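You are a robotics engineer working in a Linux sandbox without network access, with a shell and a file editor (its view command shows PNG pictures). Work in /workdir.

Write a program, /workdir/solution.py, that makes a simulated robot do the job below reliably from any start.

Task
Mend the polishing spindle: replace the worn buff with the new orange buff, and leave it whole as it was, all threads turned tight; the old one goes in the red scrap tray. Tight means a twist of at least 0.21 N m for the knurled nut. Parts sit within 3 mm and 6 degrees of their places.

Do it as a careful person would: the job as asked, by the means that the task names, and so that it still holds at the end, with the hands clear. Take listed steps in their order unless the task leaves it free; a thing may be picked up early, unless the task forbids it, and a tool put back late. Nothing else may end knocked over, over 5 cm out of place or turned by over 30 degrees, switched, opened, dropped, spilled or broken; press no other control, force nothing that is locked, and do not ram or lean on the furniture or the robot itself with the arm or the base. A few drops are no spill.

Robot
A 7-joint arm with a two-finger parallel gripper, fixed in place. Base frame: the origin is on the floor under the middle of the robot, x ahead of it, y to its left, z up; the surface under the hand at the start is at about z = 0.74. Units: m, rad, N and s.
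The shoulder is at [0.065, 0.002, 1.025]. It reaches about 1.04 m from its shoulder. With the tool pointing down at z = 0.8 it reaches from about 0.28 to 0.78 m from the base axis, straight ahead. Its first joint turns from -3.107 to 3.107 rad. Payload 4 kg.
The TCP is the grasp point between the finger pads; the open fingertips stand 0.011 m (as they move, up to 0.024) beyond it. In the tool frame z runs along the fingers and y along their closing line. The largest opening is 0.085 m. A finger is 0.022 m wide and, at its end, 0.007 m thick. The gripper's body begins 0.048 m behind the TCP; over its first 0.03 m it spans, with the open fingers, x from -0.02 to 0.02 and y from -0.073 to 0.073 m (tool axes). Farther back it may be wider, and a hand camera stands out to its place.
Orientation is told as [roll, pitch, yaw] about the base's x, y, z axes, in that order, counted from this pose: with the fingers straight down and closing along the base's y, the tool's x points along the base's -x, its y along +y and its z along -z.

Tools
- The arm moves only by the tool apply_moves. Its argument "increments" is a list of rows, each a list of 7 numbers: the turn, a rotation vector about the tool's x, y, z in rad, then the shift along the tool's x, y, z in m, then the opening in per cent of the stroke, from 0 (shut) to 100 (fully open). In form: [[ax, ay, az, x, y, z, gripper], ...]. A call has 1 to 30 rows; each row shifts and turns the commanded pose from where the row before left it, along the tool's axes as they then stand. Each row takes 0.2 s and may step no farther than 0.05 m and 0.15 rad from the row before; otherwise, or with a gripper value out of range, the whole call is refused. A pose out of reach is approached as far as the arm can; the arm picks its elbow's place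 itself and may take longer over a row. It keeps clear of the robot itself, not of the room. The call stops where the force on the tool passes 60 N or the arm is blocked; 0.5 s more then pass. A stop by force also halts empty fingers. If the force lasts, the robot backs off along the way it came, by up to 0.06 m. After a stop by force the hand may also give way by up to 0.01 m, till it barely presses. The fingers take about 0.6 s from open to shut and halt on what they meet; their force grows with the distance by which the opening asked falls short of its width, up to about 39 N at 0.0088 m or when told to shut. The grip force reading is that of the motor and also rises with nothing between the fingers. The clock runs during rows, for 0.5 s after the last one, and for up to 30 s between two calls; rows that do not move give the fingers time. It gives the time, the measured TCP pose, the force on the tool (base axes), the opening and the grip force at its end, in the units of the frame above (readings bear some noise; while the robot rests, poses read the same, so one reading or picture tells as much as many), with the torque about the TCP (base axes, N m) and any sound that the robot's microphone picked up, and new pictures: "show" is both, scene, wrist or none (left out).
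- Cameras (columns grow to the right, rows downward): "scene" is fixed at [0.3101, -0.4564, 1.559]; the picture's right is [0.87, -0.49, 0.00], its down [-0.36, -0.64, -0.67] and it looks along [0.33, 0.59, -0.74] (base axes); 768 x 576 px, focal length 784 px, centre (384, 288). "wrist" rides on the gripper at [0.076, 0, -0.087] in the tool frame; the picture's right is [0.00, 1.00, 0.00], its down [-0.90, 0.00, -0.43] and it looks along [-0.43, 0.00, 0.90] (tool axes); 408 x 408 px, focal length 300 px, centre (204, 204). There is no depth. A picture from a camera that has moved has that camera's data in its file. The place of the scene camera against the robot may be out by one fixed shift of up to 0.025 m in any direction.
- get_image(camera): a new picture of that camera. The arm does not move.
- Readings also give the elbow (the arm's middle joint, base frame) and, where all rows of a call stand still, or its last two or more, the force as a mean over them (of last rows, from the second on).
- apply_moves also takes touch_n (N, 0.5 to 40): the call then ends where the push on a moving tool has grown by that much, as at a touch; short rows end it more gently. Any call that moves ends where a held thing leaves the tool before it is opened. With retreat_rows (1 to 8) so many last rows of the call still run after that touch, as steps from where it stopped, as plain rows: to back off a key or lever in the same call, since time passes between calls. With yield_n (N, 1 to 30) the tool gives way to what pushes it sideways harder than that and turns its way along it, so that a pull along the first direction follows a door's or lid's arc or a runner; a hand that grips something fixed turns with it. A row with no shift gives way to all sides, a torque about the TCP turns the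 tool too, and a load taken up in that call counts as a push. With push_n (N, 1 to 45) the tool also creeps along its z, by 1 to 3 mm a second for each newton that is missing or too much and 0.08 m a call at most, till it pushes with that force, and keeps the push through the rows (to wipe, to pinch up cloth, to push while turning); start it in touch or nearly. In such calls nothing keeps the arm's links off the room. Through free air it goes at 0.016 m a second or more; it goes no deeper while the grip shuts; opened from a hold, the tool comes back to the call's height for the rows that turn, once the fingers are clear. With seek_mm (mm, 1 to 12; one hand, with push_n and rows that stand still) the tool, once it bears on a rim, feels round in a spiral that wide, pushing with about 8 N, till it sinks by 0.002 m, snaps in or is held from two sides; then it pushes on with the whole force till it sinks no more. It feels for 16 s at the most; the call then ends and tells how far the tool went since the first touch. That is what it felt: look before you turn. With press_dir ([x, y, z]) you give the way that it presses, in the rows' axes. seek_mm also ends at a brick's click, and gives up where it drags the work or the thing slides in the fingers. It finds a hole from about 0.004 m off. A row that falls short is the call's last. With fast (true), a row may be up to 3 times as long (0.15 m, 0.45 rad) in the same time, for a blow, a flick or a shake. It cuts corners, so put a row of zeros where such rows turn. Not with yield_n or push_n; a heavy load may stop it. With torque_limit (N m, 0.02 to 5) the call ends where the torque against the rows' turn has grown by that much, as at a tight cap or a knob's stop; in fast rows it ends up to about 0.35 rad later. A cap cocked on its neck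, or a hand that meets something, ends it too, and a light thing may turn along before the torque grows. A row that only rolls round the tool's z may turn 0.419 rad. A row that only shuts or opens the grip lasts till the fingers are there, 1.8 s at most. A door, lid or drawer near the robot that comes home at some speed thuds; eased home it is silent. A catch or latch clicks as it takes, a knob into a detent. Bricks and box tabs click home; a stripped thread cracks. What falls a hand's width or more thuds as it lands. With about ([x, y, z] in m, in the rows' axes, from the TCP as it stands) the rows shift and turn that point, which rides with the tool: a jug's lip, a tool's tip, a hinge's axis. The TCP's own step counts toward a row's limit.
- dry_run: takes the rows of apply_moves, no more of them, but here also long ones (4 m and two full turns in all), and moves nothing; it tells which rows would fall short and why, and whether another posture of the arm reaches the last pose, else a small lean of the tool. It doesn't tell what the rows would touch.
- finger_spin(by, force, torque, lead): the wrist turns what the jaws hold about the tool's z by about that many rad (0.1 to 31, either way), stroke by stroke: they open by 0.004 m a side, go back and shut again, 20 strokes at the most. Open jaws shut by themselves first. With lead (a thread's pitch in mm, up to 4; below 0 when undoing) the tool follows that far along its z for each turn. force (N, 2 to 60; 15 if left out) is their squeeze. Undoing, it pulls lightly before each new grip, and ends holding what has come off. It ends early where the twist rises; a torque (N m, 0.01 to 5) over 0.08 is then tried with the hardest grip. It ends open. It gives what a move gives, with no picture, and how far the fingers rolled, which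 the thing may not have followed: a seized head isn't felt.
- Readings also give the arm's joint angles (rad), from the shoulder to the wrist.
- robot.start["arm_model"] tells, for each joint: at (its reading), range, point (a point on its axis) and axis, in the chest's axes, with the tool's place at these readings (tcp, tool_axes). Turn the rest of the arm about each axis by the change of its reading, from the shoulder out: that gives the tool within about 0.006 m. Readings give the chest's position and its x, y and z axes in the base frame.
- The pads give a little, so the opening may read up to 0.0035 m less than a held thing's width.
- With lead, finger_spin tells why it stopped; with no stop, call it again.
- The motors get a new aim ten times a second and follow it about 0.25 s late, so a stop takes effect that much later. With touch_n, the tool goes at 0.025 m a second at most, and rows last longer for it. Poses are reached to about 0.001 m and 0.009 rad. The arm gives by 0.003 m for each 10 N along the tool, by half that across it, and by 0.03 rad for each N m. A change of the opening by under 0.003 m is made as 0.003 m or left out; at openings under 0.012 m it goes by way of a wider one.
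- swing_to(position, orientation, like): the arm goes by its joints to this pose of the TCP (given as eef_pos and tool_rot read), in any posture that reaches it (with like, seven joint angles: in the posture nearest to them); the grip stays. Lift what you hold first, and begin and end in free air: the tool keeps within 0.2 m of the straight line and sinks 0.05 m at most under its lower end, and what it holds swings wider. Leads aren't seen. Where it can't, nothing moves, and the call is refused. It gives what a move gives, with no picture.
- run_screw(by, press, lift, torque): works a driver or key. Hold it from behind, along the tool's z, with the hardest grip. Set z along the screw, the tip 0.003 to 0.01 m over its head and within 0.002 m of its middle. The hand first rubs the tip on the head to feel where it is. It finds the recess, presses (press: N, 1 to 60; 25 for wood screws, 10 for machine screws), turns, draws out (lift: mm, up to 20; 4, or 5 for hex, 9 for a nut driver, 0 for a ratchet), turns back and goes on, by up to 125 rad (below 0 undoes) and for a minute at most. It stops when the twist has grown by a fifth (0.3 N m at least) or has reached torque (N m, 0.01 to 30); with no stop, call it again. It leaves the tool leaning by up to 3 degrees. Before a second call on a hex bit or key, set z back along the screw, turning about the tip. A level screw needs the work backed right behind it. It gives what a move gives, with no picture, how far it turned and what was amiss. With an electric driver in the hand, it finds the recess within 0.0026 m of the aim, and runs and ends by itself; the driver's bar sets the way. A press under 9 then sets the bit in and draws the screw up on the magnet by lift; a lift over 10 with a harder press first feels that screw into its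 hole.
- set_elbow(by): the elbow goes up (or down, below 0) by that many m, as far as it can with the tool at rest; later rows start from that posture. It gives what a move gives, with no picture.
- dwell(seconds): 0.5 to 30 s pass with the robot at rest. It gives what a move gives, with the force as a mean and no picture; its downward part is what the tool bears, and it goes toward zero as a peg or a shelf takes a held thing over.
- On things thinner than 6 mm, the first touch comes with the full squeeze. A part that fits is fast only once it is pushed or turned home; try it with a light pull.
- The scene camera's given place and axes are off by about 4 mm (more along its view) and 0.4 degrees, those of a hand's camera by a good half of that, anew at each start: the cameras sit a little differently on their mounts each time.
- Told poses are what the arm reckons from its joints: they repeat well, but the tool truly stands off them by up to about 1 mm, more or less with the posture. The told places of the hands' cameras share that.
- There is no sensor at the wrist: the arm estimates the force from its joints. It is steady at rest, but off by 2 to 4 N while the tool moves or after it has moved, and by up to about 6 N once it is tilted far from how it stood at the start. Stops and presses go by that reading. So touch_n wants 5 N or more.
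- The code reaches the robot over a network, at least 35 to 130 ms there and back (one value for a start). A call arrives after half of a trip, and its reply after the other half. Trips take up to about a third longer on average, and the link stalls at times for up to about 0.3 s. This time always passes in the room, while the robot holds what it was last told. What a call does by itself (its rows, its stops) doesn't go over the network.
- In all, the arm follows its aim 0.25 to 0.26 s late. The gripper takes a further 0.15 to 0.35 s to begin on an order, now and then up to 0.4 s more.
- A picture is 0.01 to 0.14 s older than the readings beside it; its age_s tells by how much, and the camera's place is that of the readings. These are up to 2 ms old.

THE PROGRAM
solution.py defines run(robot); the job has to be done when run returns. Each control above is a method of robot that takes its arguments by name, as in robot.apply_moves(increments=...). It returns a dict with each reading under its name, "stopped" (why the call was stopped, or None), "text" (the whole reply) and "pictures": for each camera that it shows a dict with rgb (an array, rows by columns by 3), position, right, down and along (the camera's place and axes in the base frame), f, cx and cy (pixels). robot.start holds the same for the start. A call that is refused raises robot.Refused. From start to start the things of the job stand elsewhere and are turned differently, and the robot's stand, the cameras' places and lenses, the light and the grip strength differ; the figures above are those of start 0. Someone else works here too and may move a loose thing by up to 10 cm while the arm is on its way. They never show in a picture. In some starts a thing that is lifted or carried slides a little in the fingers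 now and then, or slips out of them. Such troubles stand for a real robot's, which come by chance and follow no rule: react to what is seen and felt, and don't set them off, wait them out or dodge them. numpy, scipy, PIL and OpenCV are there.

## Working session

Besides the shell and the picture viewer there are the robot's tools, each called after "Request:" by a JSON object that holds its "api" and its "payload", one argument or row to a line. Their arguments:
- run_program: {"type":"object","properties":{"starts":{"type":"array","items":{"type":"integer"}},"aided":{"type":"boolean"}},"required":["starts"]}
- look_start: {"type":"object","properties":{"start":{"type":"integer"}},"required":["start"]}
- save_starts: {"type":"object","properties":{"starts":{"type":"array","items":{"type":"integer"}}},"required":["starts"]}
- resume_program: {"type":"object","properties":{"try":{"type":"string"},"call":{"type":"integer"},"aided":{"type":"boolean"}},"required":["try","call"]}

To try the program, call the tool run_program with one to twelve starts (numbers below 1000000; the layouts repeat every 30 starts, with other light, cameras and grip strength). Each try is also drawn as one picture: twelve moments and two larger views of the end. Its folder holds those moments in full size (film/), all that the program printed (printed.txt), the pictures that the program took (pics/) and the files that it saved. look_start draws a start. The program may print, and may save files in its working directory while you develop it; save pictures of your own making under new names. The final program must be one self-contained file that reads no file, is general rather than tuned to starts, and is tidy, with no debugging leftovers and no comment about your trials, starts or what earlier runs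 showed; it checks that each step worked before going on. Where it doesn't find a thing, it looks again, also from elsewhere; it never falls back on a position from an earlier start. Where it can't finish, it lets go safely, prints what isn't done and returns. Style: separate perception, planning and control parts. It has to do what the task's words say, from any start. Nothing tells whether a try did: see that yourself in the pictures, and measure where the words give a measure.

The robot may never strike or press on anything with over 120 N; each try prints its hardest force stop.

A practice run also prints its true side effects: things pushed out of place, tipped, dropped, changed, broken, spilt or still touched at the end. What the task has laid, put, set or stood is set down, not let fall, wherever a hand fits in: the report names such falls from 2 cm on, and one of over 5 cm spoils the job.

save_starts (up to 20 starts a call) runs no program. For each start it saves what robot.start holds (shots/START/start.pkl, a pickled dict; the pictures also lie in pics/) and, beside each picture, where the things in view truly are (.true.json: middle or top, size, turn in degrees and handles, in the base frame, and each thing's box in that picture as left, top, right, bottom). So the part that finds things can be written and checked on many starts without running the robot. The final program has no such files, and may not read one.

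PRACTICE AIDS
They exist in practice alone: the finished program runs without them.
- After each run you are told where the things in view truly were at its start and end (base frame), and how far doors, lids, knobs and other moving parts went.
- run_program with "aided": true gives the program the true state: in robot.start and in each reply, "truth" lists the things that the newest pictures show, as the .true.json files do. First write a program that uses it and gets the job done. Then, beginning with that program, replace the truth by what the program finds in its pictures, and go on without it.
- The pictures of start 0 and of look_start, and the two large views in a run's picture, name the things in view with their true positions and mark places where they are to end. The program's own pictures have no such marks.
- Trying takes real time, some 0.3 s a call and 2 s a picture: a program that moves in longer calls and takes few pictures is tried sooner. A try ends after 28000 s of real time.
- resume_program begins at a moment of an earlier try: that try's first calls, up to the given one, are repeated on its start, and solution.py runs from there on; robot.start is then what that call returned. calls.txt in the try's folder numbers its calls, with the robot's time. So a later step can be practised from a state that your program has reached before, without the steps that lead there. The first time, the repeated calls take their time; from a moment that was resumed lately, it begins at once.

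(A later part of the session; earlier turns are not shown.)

```bash
cd /workdir; ls; ls runs | tail -20; wc -l src/*; cat src/a_model.py src/b_perception.py
```

```text
dev
mk.sh
pics
runs
shots
solution.py
src
start0
034_start12
034_start21
034_start25
034_start26
034_start27
034_start28
034_start29
035_start21
036_start21
037_start21
038_start21
039_start21
040_start21
041_start21
042_start1
042_start14
042_start22
042_start27
042_start4
042_start9
  106 src/a_model.py
  274 src/b_perception.py
  136 src/c_planning.py
  144 src/d_control.py
  462 src/e_job.py
 1122 total
"""Replace the worn buff of the polishing spindle.

The cap is pulled off, the nut is undone and the stack is laid out on the mat. The worn buff goes
in the scrap tray, and the stack is rebuilt on the new buff. Parts are handled with the hand
leaning, so that the rod passes the palm and the hand camera looks straight down at the part.

Sections: the job and the hand, perception, planning, control, the steps of the job.
Units are m, rad and N, in the base frame.
"""
import re
from contextlib import suppress
from dataclasses import dataclass, replace
from functools import partial

import cv2
import numpy as np
from scipy.spatial.transform import Rotation

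# ------------------------------------------------------------------ the job and the hand

TABLE = 0.74
ROD_TOP = TABLE + 0.162
SPINDLE_TOP = TABLE + 0.174
UP = np.array([0.0, 0.0, 1.0])

STROKE = 0.085          # largest opening of the fingers
PAD_HALF_WIDTH = 0.011
LEAN = 0.70             # of the hand from the upright, while it handles a part
CRUISE = SPINDLE_TOP + 0.05
PITCH = 0.0015
THREAD = 0.009          # how far the nut travels from tight to free
CAP_HEIGHT, CAP_CROWN = 0.018, 0.006

PLATE_SIZE, PLATE_TOP = (0.14, 0.15), TABLE + 0.008
TRAY_SIZE, TRAY_RIM, TRAY_FLOOR = (0.108, 0.128), TABLE + 0.028, TABLE + 0.004


@dataclass(frozen=True)
class Part:
    """A round part of the spindle. Heights count from its foot."""
    name: str
    colour: str
    radius: float
    rim: float              # height of the upper edge of its widest circle
    seat: float             # z of its foot on the spindle
    width: float            # between the fingers
    hold: float = 0.002     # height that the fingers reach down to
    soft: bool = False

    @property
    def open(self):
        return 2 * self.radius + 0.016

    @property
    def shut(self):
        """A buff is held lightly, or its hole would close on the rod."""
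        return self.width - 0.0044 if self.soft else 0.0


def buff(name, colour, seat):
    return Part(name, colour, 0.026, 0.016, TABLE + seat, 0.052, soft=True)


def spacer(name, seat):
    return Part(name, 'black', 0.013, 0.014, TABLE + seat, 0.026)


ROD = Part('rod', 'steel', 0.005, 0.0, TABLE + 0.138, 0.010)   # its upper end, above the buffs
CAP = Part('tip cap', 'red', 0.010, 0.014, TABLE + 0.155, 0.020)
NUT = Part('knurled nut', 'brass', 0.015, 0.012, TABLE + 0.141, 0.030)
FLANGE = Part('steel flange', 'steel', 0.019, 0.004, TABLE + 0.128, 0.022, hold=0.006)
UPTURNED_FLANGE = replace(FLANGE, width=2 * FLANGE.radius, hold=0.003)
STACK = [FLANGE, buff('white buff', 'white', 0.112), spacer('upper spacer', 0.098),
         buff('yellow buff', 'yellow', 0.082), spacer('lower spacer', 0.068)]
WORN_BUFF = buff('worn buff', 'brown', 0.052)
NEW_BUFF = buff('new buff', 'orange', 0.052)


class Trouble(Exception):
    """A step did not work and cannot be put right."""


class Slipped(Exception):
    """The part is not, or no longer, properly in the fingers."""


def point(xy, z):
    return np.array([xy[0], xy[1], z], float)


def heading(angle):
    return np.array([np.cos(angle), np.sin(angle)])


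def bearing(xy):
    return float(np.arctan2(xy[1], xy[0]))


def hand_axes(azimuth, lean):
    """Tool axes with the fingers leaning towards an azimuth, the camera on that side."""
    return Rotation.from_euler('yz', [-lean, azimuth]).as_matrix() @ np.diag([1.0, -1.0, -1.0])


def finger_reach(opening):
    """How far the fingertips stand beyond the TCP: they swing on links."""
    return np.sqrt(0.0572 ** 2 - (opening / 2 - 0.005) ** 2) - 0.033


# ------------------------------------------------------------------ perception

CELL = 0.002
GRID = np.stack(np.meshgrid(np.arange(0.15, 1.05, CELL), np.arange(-0.65, 0.65, CELL),
                            indexing='ij'), axis=-1)


def lifted(xy, z):
    return np.concatenate([xy, np.full(xy.shape[:-1] + (1,), z)], axis=-1)


def circle(count):
    return heading(np.linspace(0, 2 * np.pi, count, endpoint=False)).T


class View:
    """A picture of the hand camera, with its pixels sorted by colour against the mat's."""

    def __init__(self, picture, tcp, tool_axes, gap, camera_shift, mat_tint=None):
        self.axes = np.array([picture['right'], picture['down'], picture['along']])
        self.origin = np.array(picture['position']) + camera_shift @ self.axes
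        self.focal, self.centre = picture['f'], np.array([picture['cx'], picture['cy']]) - 0.5
        self.rgb = cv2.GaussianBlur(np.asarray(picture['rgb'], np.float32), (0, 0), 0.7)
        self.open = self._not_hand(tcp, tool_axes, gap)
        logs = np.log(cv2.GaussianBlur(self.rgb, (0, 0), 0.8) + 4)
        tint = logs[..., [0, 2]] - logs[..., [1]]
        self.mat_tint = self._mat_tint(tint, logs[..., 1], mat_tint)
        self.colours = self._sort_colours(tint - self.mat_tint, logs[..., 1])

    def _not_hand(self, tcp, tool_axes, gap):
        rows, columns = np.indices(self.rgb.shape[:2])
        rays = np.dstack([columns - self.centre[0], rows - self.centre[1],
                          np.full(rows.shape, self.focal)]) @ self.axes @ tool_axes
        eye = (self.origin - tcp) @ tool_axes
        hidden = np.zeros(rows.shape, bool)
        for x in np.linspace(-PAD_HALF_WIDTH, PAD_HALF_WIDTH, 7):
            hit = eye + rays * ((x - eye[0]) / np.minimum(rays[..., :1], -1e-6))
            finger = (hit[..., 2] < finger_reach(gap) + 0.004) & (abs(hit[..., 1]) > gap / 2 - 0.002)
            hidden |= finger | (hit[..., 2] < -0.048)
        return ~hidden

    def _mat_tint(self, tint, light, known):
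        """The commonest tint on the bench, or the one nearest to a known tint."""
        if known is None:
            bench = lifted(GRID[(abs(GRID - [0.55, 0.0]) < [0.2, 0.3]).all(axis=-1)][::9], TABLE)
            usable = (self.open & (light > np.log(50))).astype(np.float32)
            samples = self.sample(tint, bench)[self.sample(usable, bench) > 0.9]
            known = np.median(samples, axis=0)
        near = self.open & (np.linalg.norm(tint - known, axis=-1) < 0.08)
        return np.median(tint[near], axis=0) if near.sum() > 2000 else known

    def _sort_colours(self, tint, light):
        warm, blue = tint[..., 0], tint[..., 1]
        glare = self.rgb[..., 1] > 215
        mat = self.open & ~glare & (np.hypot(warm, blue) < 0.10)
        light = light - (np.median(light[mat]) if mat.any() else np.log(120))
        plain = np.hypot(warm - 0.21, blue - 0.12) < 0.14
        golden = (warm > 0.05) & (warm < 0.62) & (blue < -0.12)
        masks = {
            'mat': mat,
            'blue': np.hypot(warm + 0.03, blue - 0.22) < 0.12,
            'red': (warm > 0.62) & (blue > -0.25) & (light > -2.6),
            'orange': (warm > 0.54) & (blue < -0.3),
            'yellow': golden & (blue < -0.45),
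            'brass': golden | glare,
            'steel': plain | glare,
            'white': (plain & (light > -0.2)) | glare,
            'black': plain & (light < 0.0),
            'brown': (warm > 0.25) & (warm < 0.95) & (blue > -0.6) & (light < -0.45),
        }
        masks['ground'] = masks['mat'] | masks['blue'] | masks['red']
        masks['open'] = self.open
        return {name: (mask & self.open).astype(np.float32) for name, mask in masks.items()}

    def sample(self, image, points):
        """The image's values where these points appear; zero outside the picture."""
        local = (points - self.origin) @ self.axes.T
        pixels = self.centre + self.focal * local[..., :2] / np.maximum(local[..., 2:], 1e-3)
        flat = np.clip(pixels, -10, 5000).astype(np.float32).reshape(-1, points.shape[-2], 2)
        values = cv2.remap(image, flat, None, cv2.INTER_LINEAR)
        return values.reshape(points.shape[:-1] + image.shape[2:])

    def plan(self, colour, z):
        """A colour's mask, laid on the grid at a height."""
        return self.sample(self.colours[colour], lifted(GRID, z))

    def pixel_size(self, position):
        return np.linalg.norm(position - self.origin) / self.focal

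    def contrast(self, points, offsets):
        """The change of colour across points, from side to side, and whether they are in sight."""
        seen = self.sample(self.colours['open'], points + offsets) > 0.9
        step = self.sample(self.rgb, points + offsets) - self.sample(self.rgb, points - offsets)
        return np.linalg.norm(step, axis=-1) * seen, seen

    def share(self, colour, points):
        """The share of the points in sight that have this colour."""
        seen = self.sample(self.colours['open'], points).sum()
        return self.sample(self.colours[colour], points).sum() / max(seen, 5)


def ring_mean(plan, inner, outer):
    span = np.arange(-int(outer / CELL), int(outer / CELL) + 1) * CELL
    distance = np.hypot(*np.meshgrid(span, span))
    kernel = ((distance >= inner) & (distance <= outer)).astype(np.float32)
    return cv2.filter2D(plan, -1, kernel / kernel.sum(), borderType=cv2.BORDER_CONSTANT)


def find_rectangle(views, colour, size, z):
    """The middle of a rectangle of this colour and size that stands on the mat, or None."""
    best, least = None, 0.03
    for view in views:
        mask = cv2.morphologyEx((view.plan(colour, z) > 0.5).astype(np.uint8), cv2.MORPH_OPEN,
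                                np.ones((3, 3), np.uint8))
        mat = view.plan('mat', z)
        for outline in cv2.findContours(mask, cv2.RETR_EXTERNAL, cv2.CHAIN_APPROX_SIMPLE)[0]:
            (column, row), sides, angle = cv2.minAreaRect(outline)
            misfit = np.abs(np.sort(sides) * CELL - size).sum()
            if misfit < least:
                corners = cv2.boxPoints(((column, row), (sides[0] + 12, sides[1] + 12), angle))
                border = cv2.polylines(np.zeros_like(mask), [corners.astype(np.int32)], True, 1)
                if mat[border > 0].mean() > 0.4:
                    best, least = GRID[0, 0] + CELL * np.array([row, column]), misfit
    return best


def find_discs(view, part, foot=TABLE, on_ground=True, least=0.4):
    """(score, xy) of the patches that have the part's colour and about its size."""
    z = foot + 0.7 * part.rim
    own = view.plan(part.colour, z)
    around = view.plan('ground' if on_ground else 'open', z) * (1 - own)
    blur = 0.002 + 2.5 * (view.origin[2] - z) / view.focal
    band = part.radius + blur, part.radius + blur + 0.005
    seen = np.maximum(ring_mean(view.plan('open', z), *band), 0.5)
    score = ring_mean(own, 0.5 * part.radius, part.radius - 0.001) * ring_mean(around, *band) / seen
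    found = []
    while score.max() > least and len(found) < 5:
        cell = np.unravel_index(score.argmax(), score.shape)
        found.append((float(score[cell]), GRID[cell]))
        score[np.linalg.norm(GRID - GRID[cell], axis=-1) < 2 * part.radius] = 0
    return found


def fit_circle(view, guess, z, radius, reach, squeeze=np.eye(2)):
    """Fit a level circle to the picture's edges, within reach of a guess.

    Gives its middle, its radius and the share of its visible length that lies on an edge.
    """
    normals = circle(90) @ squeeze
    pixel = view.pixel_size(point(guess, z))

    def contrast(centres, radii):
        return view.contrast(lifted(centres + radii * normals, z), lifted(pixel * normals, 0.0))

    span = np.arange(-reach, reach + 1e-9, pixel)
    centres = guess + np.stack(np.meshgrid(span, span), axis=-1).reshape(-1, 1, 2)
    radii = radius * np.array([0.96, 0.98, 1.0, 1.02])
    strength, seen = contrast(centres, radii[:, None, None, None])
    score = np.sqrt(np.minimum(strength, 60)).sum(axis=-1) / np.maximum(seen.sum(axis=-1), 20)
    size, place = np.unravel_index(score.argmax(), score.shape)
    centre, radius = centres[place, 0], radii[size]

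    offsets = np.linspace(-2.5, 2.5, 41) * pixel
    for _ in range(2):
        strength, seen = contrast(centre, radius + offsets[:, None, None])
        peak = strength.argmax(axis=0)
        edge = seen.all(axis=0) & (strength.max(axis=0) > 8) & (peak > 0) & (peak < 40)
        if edge.sum() < 10:
            return centre, radius, 0.0
        design = np.column_stack([normals, np.ones(len(normals))])[edge]
        found, weight = offsets[peak[edge]], np.ones(edge.sum())
        for _ in range(8):
            step = np.linalg.solve((design.T * weight) @ design + 0.05 * np.eye(3),
                                   (design.T * weight) @ found)
            misfit = (found - design @ step) / pixel
            weight = 1 / (1 + (misfit / 0.4) ** 2)
        centre, radius = centre + step[:2], radius + step[2]
    return centre, radius, (abs(misfit) < 0.7).sum() / max(seen.all(axis=0).sum(), 15)


def measure_part(view, part, guess, foot, reach=0.004, squeeze=np.eye(2)):
    """The exact place of an upright part that is seen from above near a guess, or None."""
    z = foot + part.rim
    centre, radius, support = fit_circle(view, guess, z, part.radius, reach, squeeze)
    share = view.share(part.colour, lifted(centre + 0.72 * part.radius * circle(40), z))
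    if support > 0.45 and share > 0.6 and abs(radius - part.radius) < 0.0006 + 0.06 * part.radius:
        return centre
    return None


def side_outline(part):
    """Points and outward normals of what is seen from above of a part whose axis lies along x."""
    length, crown = (CAP_HEIGHT, CAP_CROWN) if part is CAP else (part.rim, part.radius)
    ends = [(x, radius * np.cos(angle), radius * np.sin(angle), sign, 0, 0)
            for x, radius, sign in ((0, part.radius, -1), (length, crown, 1))
            for angle in np.arccos(np.linspace(-0.9, 0.9, 10))]
    sides = [(x, sign * part.radius, 0, 0, sign, 0)
             for x in part.rim * np.linspace(0.05, 0.95, 8) for sign in (-1, 1)]
    return np.hsplit(np.array(ends + sides) - [length / 2, 0, 0, 0, 0, 0], 2)


def measure_lying_part(view, part, guess):
    """The place of a part that lies on its side near a guess and the azimuth of its top, or None."""
    z = TABLE + part.radius
    pixel = view.pixel_size(point(guess, z))
    outline, normals = side_outline(part)
    span = np.arange(-0.006, 0.006, 1.5 * pixel)
    centres = lifted(guess + np.stack(np.meshgrid(span, span), axis=-1).reshape(-1, 1, 2), z)
    fits = []
    for top in np.radians(np.arange(0, 360, 5)):
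        turn = Rotation.from_euler('z', top).as_matrix().T
        strength, _ = view.contrast(centres + outline @ turn, 1.5 * pixel * normals @ turn)
        score = np.sqrt(np.minimum(strength, 60)).mean(axis=-1)
        place = score.argmax()
        share = view.share(part.colour, centres[place] + 0.7 * outline @ turn)
        fits.append((score[place], top, centres[place, 0, :2], (strength[place] > 15).mean(), share))
    _, top, centre, support, share = max(fits)
    roundness = fit_circle(view, guess, TABLE + part.rim, part.radius, 0.004)[2]
    return (centre, top) if support > max(0.7, roundness + 0.2) and share > 0.6 else None


def shows_bore(view, xy):
    """Whether the cap stands upside down: it is then darker in the middle than at the brim."""
    middle, brim = (view.sample(view.rgb, lifted(xy + radius * circle(20), TABLE + CAP.rim)).mean()
                    for radius in (0.003, 0.008))
    return middle < brim


def examine(view, part, near):
    """The place of a loose part below the camera, and the azimuth of its top if it has toppled."""
    spots = [xy for _, xy in find_discs(view, part, least=0.25) if np.linalg.norm(xy - near) < 0.03]
    for guess in spots:
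        if lying := measure_lying_part(view, part, guess):
            return lying
        xy = measure_part(view, part, guess, TABLE)
        if xy is not None:
            return xy, bearing(xy) if part is CAP and shows_bore(view, xy) else None
    return None, None


def camera_error(sights, z):
    """How far the camera is off its told place, and where each posture of the arm finds a point.

    sights maps postures to their (view, xy) sightings of the point. The camera's error turns
    with the hand and the point does not, which sets the two apart.
    """
    count = len(sights)
    design, seen = [np.hstack([0.03 * np.eye(3), np.zeros((3, 2 * count))])], [np.zeros(3)]
    for index, sightings in enumerate(sights.values()):
        for view, xy in sightings:
            ray = point(xy, z) - view.origin
            slide = view.axes[:, :2] - np.outer(view.axes[:, 2], ray[:2] / ray[2])
            design.append(np.hstack([-slide.T, np.eye(2, 2 * count, 2 * index)]))
            seen.append(xy)
    solution = np.linalg.lstsq(np.vstack(design), np.concatenate(seen), rcond=None)[0]
    return solution[:3], dict(zip(sights, solution[3:].reshape(count, 2)))


class Eye:
    """The hand camera, with what has been learned about it."""

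    def __init__(self, arm):
        self.arm = arm
        self.shift = np.zeros(3)
        self.mat_tint = None

    def look(self):
        arm = self.arm
        picture = arm.robot.get_image(camera='wrist')['pictures']['wrist']
        view = View(picture, arm.position, arm.axes, arm.gap, self.shift, self.mat_tint)
        self.mat_tint = view.mat_tint
        return view
```

```bash
cd /workdir; cat src/c_planning.py src/d_control.py
```

```text
# ------------------------------------------------------------------ planning

LEFT, RIGHT = -1.2, 1.2     # the hand's azimuth against the bearing, as it comes from either side
FROM_THE_LEFT = np.arange(LEFT, -0.1, 0.2)
SHOULDER = np.array([0.06, 0.0, 1.025])
UPPER_ARM, FOREARM, HAND_LENGTH = 0.421, 0.314, 0.31


def hold_position(part, xy, foot, axes):
    """The TCP that brings the pads' lowest corners to the part's sides, just over its foot."""
    leaning = np.sign(axes[2, 0]) * (abs(axes[2, 0]) > 0.1)
    corner = np.array([-PAD_HALF_WIDTH * leaning, 0.0, finger_reach(part.width)])
    return point(xy, foot + part.hold) - axes @ corner


def arm_margin(position, axes):
    """How well the arm takes a pose, as a length: short of its reach, shoulder and wrist bent."""
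    span = position - HAND_LENGTH * axes[:, 2] - SHOULDER
    length = np.linalg.norm(span)
    margin = min(length - 0.27, 0.725 - length, np.linalg.norm(span - UPPER_ARM * UP) - FOREARM)
    if margin > 0:
        bend = np.arccos((length ** 2 + FOREARM ** 2 - UPPER_ARM ** 2) / (2 * length * FOREARM))
        slope = np.arcsin(span[2] / length) - bend
        forearm = point(np.cos(slope) * heading(bearing(span)), np.sin(slope))
        margin = min(margin, 0.1 * (np.arccos(forearm @ axes[:, 2]) - 0.2))
    return margin


def spindle_clearance(position, axes, opening, spindle):
    """The least distance between the hand and the spindle, both taken as rounded shapes."""
    side = opening / 2
    balls = np.array([(0, sign * y, z, r) for sign in (-1, 1) for y, z, r in
                      ((side + 0.004, 0.01, 0.012), (side + 0.012, -0.025, 0.02),
                       (0.045, -0.06, 0.028))]
                     + [(0, 0, -z, 0.055) for z in (0.11, 0.16, 0.21, 0.26, 0.31)]
                     + [(0.076, 0, -0.09, 0.035)])
    centres = position + balls[:, :3] @ axes.T
    distance = np.linalg.norm(centres[:, :2] - spindle, axis=1)
    return min((np.hypot(np.maximum(distance - radius, 0), np.maximum(centres[:, 2] - top, 0))
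                - balls[:, 3]).min() for radius, top in ((0.027, SPINDLE_TOP), (0.042, TABLE + 0.03)))


class Bench:
    """Which places of the mat are free, and how the hand can get at them."""

    def __init__(self, views, spindle):
        self.spindle = spindle
        mat, self.ground = (np.max([view.plan(colour, TABLE) for view in views], axis=0) > 0.5
                            for colour in ('mat', 'ground'))
        self.free = cv2.medianBlur(mat.astype(np.uint8), 3)

    def surrounds(self, xy):
        """Whether a place lies well within the mat, clear of the things that stand beside it."""
        distance = np.linalg.norm(GRID - xy, axis=-1)
        return self.ground[(distance > 0.03) & (distance < 0.1)].mean() > 0.65

    def mark(self, xy, radius, free):
        self.free[np.linalg.norm(GRID - xy, axis=-1) < radius] = free

    def _room(self):
        return cv2.distanceTransform(self.free, cv2.DIST_L2, 5) * CELL

    def _margin(self, part, xy, axes):
        position = hold_position(part, xy, TABLE, axes)
        return min(arm_margin(position, axes), arm_margin(point(position, CRUISE), axes),
                   spindle_clearance(position, axes, part.open, self.spindle))

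    def free_spot(self, part, leans, spares=(0.045, 0.03)):
        """The nearest place to the spindle where the hand can handle the part at these leans."""
        room = self._room()[::4, ::4]
        for spare in spares:
            spots = GRID[::4, ::4][room > part.radius + spare]
            nearby = self.spindle + [-0.1, 0.12]
            for xy in spots[np.argsort(np.linalg.norm(spots - nearby, axis=1))]:
                if all(self._margin(part, xy, hand_axes(bearing(xy) + LEFT, lean)) > 0.025
                       for lean in leans):
                    return xy
        raise Trouble(f'there is no room on the mat for the {part.name}')

    def laying_axes(self, part, xy, lean):
        """The hand's axes for laying a part down: from as far to the left as the arm likes."""
        return max((hand_axes(bearing(xy) + side, lean) for side in FROM_THE_LEFT),
                   key=lambda axes: min(self._margin(part, xy, axes), 0.025))

    def taking_axes(self, part, xy):
        """The leaning hand's axes that give arm and fingers most room at a part, or None."""
        self.mark(xy, part.radius + 0.014, True)
        room = self._room()

        def merit(side):
            axes = hand_axes(bearing(xy) + side, LEAN)
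            tips = [xy + sign * (part.open / 2 + 0.006) * axes[:2, 1] - back * axes[:2, 2]
                    for sign in (-1, 1) for back in (0.0, 0.02)]
            cells = np.clip(np.round((tips - GRID[0, 0]) / CELL), 0, np.array(room.shape) - 1)
            finger_room = room[tuple(cells.astype(int).T)].min()
            return (3 * min(self._margin(part, xy, axes), 0.025) + min(finger_room, 0.022)
                    - 0.002 * abs(abs(side) - RIGHT) - 0.001 * (side > 0))

        axes = hand_axes(bearing(xy) + max(np.arange(-1.6, 1.61, 0.1), key=merit), LEAN)
        return axes if self._margin(part, xy, axes) > -0.005 else None

    def tipping_axes(self, part, xy, top):
        """The upright hand's axes across a toppled part, facing its top if the wrist can, or None."""
        axes = hand_axes(top + np.pi * (np.cos(top - bearing(xy)) < -0.6), 0.0)
        return axes if self._margin(part, xy, axes) > 0 else None


def side_of(position, axes):
    """Below zero where the hand comes from the left, above zero where it comes from the right."""
    return np.sin(bearing(axes[:2, 0]) - bearing(position))


def outlook(xy, back):
    """A pose from which the camera sees a place, past whatever the fingers hold."""
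    poses = [(point(xy - back * heading(azimuth), CRUISE + 0.04), hand_axes(azimuth, LEAN))
             for azimuth in bearing(xy) + FROM_THE_LEFT]
    return max(poses, key=lambda pose: min(arm_margin(*pose), 0.025))


def route(position, axes, goal, goal_axes):
    """Waypoints that pass over the spindle. The hand changes sides standing nearly upright."""
    if np.linalg.norm((goal - position)[:2]) < 0.03 and np.allclose(axes, goal_axes, atol=0.05):
        return [(goal, goal_axes)]
    waypoints = []
    if position[2] < CRUISE - 0.005:
        waypoints.append((point(position, CRUISE), axes))
    if side_of(position, axes) * side_of(goal, goal_axes) < -0.02:
        middle = (position[:2] + goal[:2]) / 2
        radius = np.clip(np.linalg.norm(middle), 0.55, 0.62)
        waypoints.append((point(radius * heading(bearing(middle)), CRUISE + 0.02),
                          hand_axes(bearing(middle), 0.1)))
    if goal[2] < CRUISE - 0.005:
        waypoints.append((point(goal, CRUISE), goal_axes))
    return waypoints + [(goal, goal_axes)]


# ------------------------------------------------------------------ control

class Arm:
    """Moves in the base frame, on top of the robot's rows in tool axes."""

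    DOWNWARD = np.diag([-1.0, 1.0, -1.0])   # the tool's axes at zero roll, pitch and yaw

    def __init__(self, robot):
        self.robot = robot
        self.reading = robot.start
        self.opening = STROKE
        self.aim, self.aim_axes = self.position, self.axes

    @property
    def position(self):
        return np.array(self.reading['eef_pos'])

    @property
    def axes(self):
        return Rotation.from_euler('xyz', self.reading['tool_rot']).as_matrix() @ self.DOWNWARD

    @property
    def gap(self):
        return self.reading['finger_gap']

    @property
    def holds(self):
        """Whether the fingers press on something thicker than the rod."""
        return self.reading['finger_force'] > 0.4 and self.gap > ROD.width + 0.001

    def heard(self, sound):
        return sound in self.reading['text']

    def _send(self, rows, **options):
        per_cent = float(np.clip(100 * self.opening / STROKE, 0, 100))
        increments = [[*map(float, row), per_cent] for row in rows]
        self.reading = self.robot.apply_moves(increments=increments, **{'show': 'none', **options})
        return self.reading['stopped']

    def _rows(self, waypoints, step, turn_step=0.14):
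        rows, position, axes = [], self.aim, self.aim_axes
        for goal, goal_axes in waypoints:
            turn = Rotation.from_matrix(axes.T @ goal_axes).as_rotvec()
            shift = goal - position
            count = int(max(np.linalg.norm(shift) / step, np.linalg.norm(turn) / turn_step)) + 1
            for _ in range(count):
                rows.append([*(turn / count), *(axes.T @ shift / count)])
                axes = axes @ Rotation.from_rotvec(turn / count).as_matrix()
            position = goal
        return rows

    def _run(self, rows, goal, goal_axes, **options):
        for first in range(0, len(rows), 30):
            stopped = self._send(rows[first:first + 30], **options)
            if stopped:
                self.aim, self.aim_axes = self.position, self.axes
                return stopped
        self.aim, self.aim_axes = goal, goal_axes
        return None

    def push(self, position, axes=None, step=0.002, **options):
        """Move where something may resist; tells why the robot stopped, or None."""
        axes = self.aim_axes if axes is None else axes
        return self._run(self._rows([(position, axes)], step), position, axes, **options)

    def roll(self, angle, step=0.3, **options):
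        """Turn the upright hand, anticlockwise as seen from above; tells why it stopped."""
        count = int(abs(angle) / step) + 1
        axes = self.aim_axes @ Rotation.from_euler('z', -angle).as_matrix()
        return self._run([[0, 0, -angle / count, 0, 0, 0]] * count, self.aim, axes, **options)

    def move(self, position, axes=None, step=0.04):
        """Move through free air."""
        axes = self.aim_axes if axes is None else axes
        for _ in range(3):
            stopped = self.push(position, axes, step)
            if not stopped:
                break
            if 'left the tool' not in stopped:
                raise Trouble(f'the arm was stopped: {stopped}')
            if not self.holds:
                raise Slipped()
        # The rows count from the robot's own aim, which is only known through the readings.
        error = Rotation.from_matrix(axes.T @ self.axes).as_rotvec()
        self.aim = position + 0.6 * (self.position - position)
        self.aim_axes = axes @ Rotation.from_rotvec(0.6 * error).as_matrix()
        if np.linalg.norm(self.position - position) > 0.02:
            raise Trouble(f'the arm does not reach {np.round(position, 3)}')

    def slide(self, position, stage=0.012, touch=9):
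        """Go straight up or down, steering back onto the line at each stage.

        The joints stick when they stand, so the hand is placed best while it moves.
        Tells how far short of the goal something was felt.
        """
        stalls = 0
        while abs(position[2] - self.position[2]) > 0.0012 and stalls < 3:
            before = self.position[2]
            goal = self.aim + np.clip(position - self.position, -stage, stage) * [0.5, 0.5, 1.0]
            goal[:2] = np.clip(goal[:2], position[:2] - 0.003, position[:2] + 0.003)
            stopped = self.push(goal, step=0.004, touch_n=touch)
            headway = abs(self.position[2] - before)
            if stopped and 'left the tool' not in stopped and headway < 0.002:
                break
            stalls = stalls + 1 if headway < 0.001 else 0
        return abs(position[2] - self.position[2])

    def grip(self, opening):
        self.opening = opening
        self._run([np.zeros(6)], self.aim, self.aim_axes)

    def fingers_rest(self):
        """Wait a moment; tells whether the fingers stood still and pressed lightly all the while."""
        first = self.reading
        self.grip(self.opening)
        return (abs(self.gap - first['finger_gap']) < 0.0008
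                and all(r['finger_force'] < 8 and not r['stopped'] for r in (first, self.reading)))

    def spin(self, angle, force, torque):
        """Turn a nut clockwise, stroke by stroke; tells how far, and whether the twist was reached."""
        self.reading = self.robot.finger_spin(by=angle, force=force, torque=torque, lead=1000 * PITCH)
        self.aim, self.aim_axes, self.opening = self.position, self.axes, self.gap
        rolled = re.search(r'fingers rolled: (\S+)', self.reading['text'])
        return float(rolled[1]) if rolled else 0.0, 'rose to the torque' in self.reading['text']

    def unwind(self, turn=0.0):
        """Roll the upright hand back, the way it came, to an azimuth against the bearing."""
        wrist = self.reading['joint angles'][6]
        ahead = bearing(self.axes[:2, 0]) - bearing(self.position) - wrist
        self.roll(turn - wrist - np.arctan2(np.sin(ahead), np.cos(ahead)), step=0.4)

    def swing(self, position, axes):
        """Go by the joints to a pose, with the elbow up and the wrist in mid range."""
        angles = Rotation.from_matrix(axes @ self.DOWNWARD.T).as_euler('xyz')
        like = [bearing(position), 0.2, 0.0, 1.4, 0.0, 1.4, 0.0]
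        try:
            self.reading = self.robot.swing_to(
                position=position.tolist(), orientation=angles.tolist(), like=like)
        except self.robot.Refused:
            return False
        self.aim, self.aim_axes = self.position, self.axes
        return not self.reading['stopped']
```

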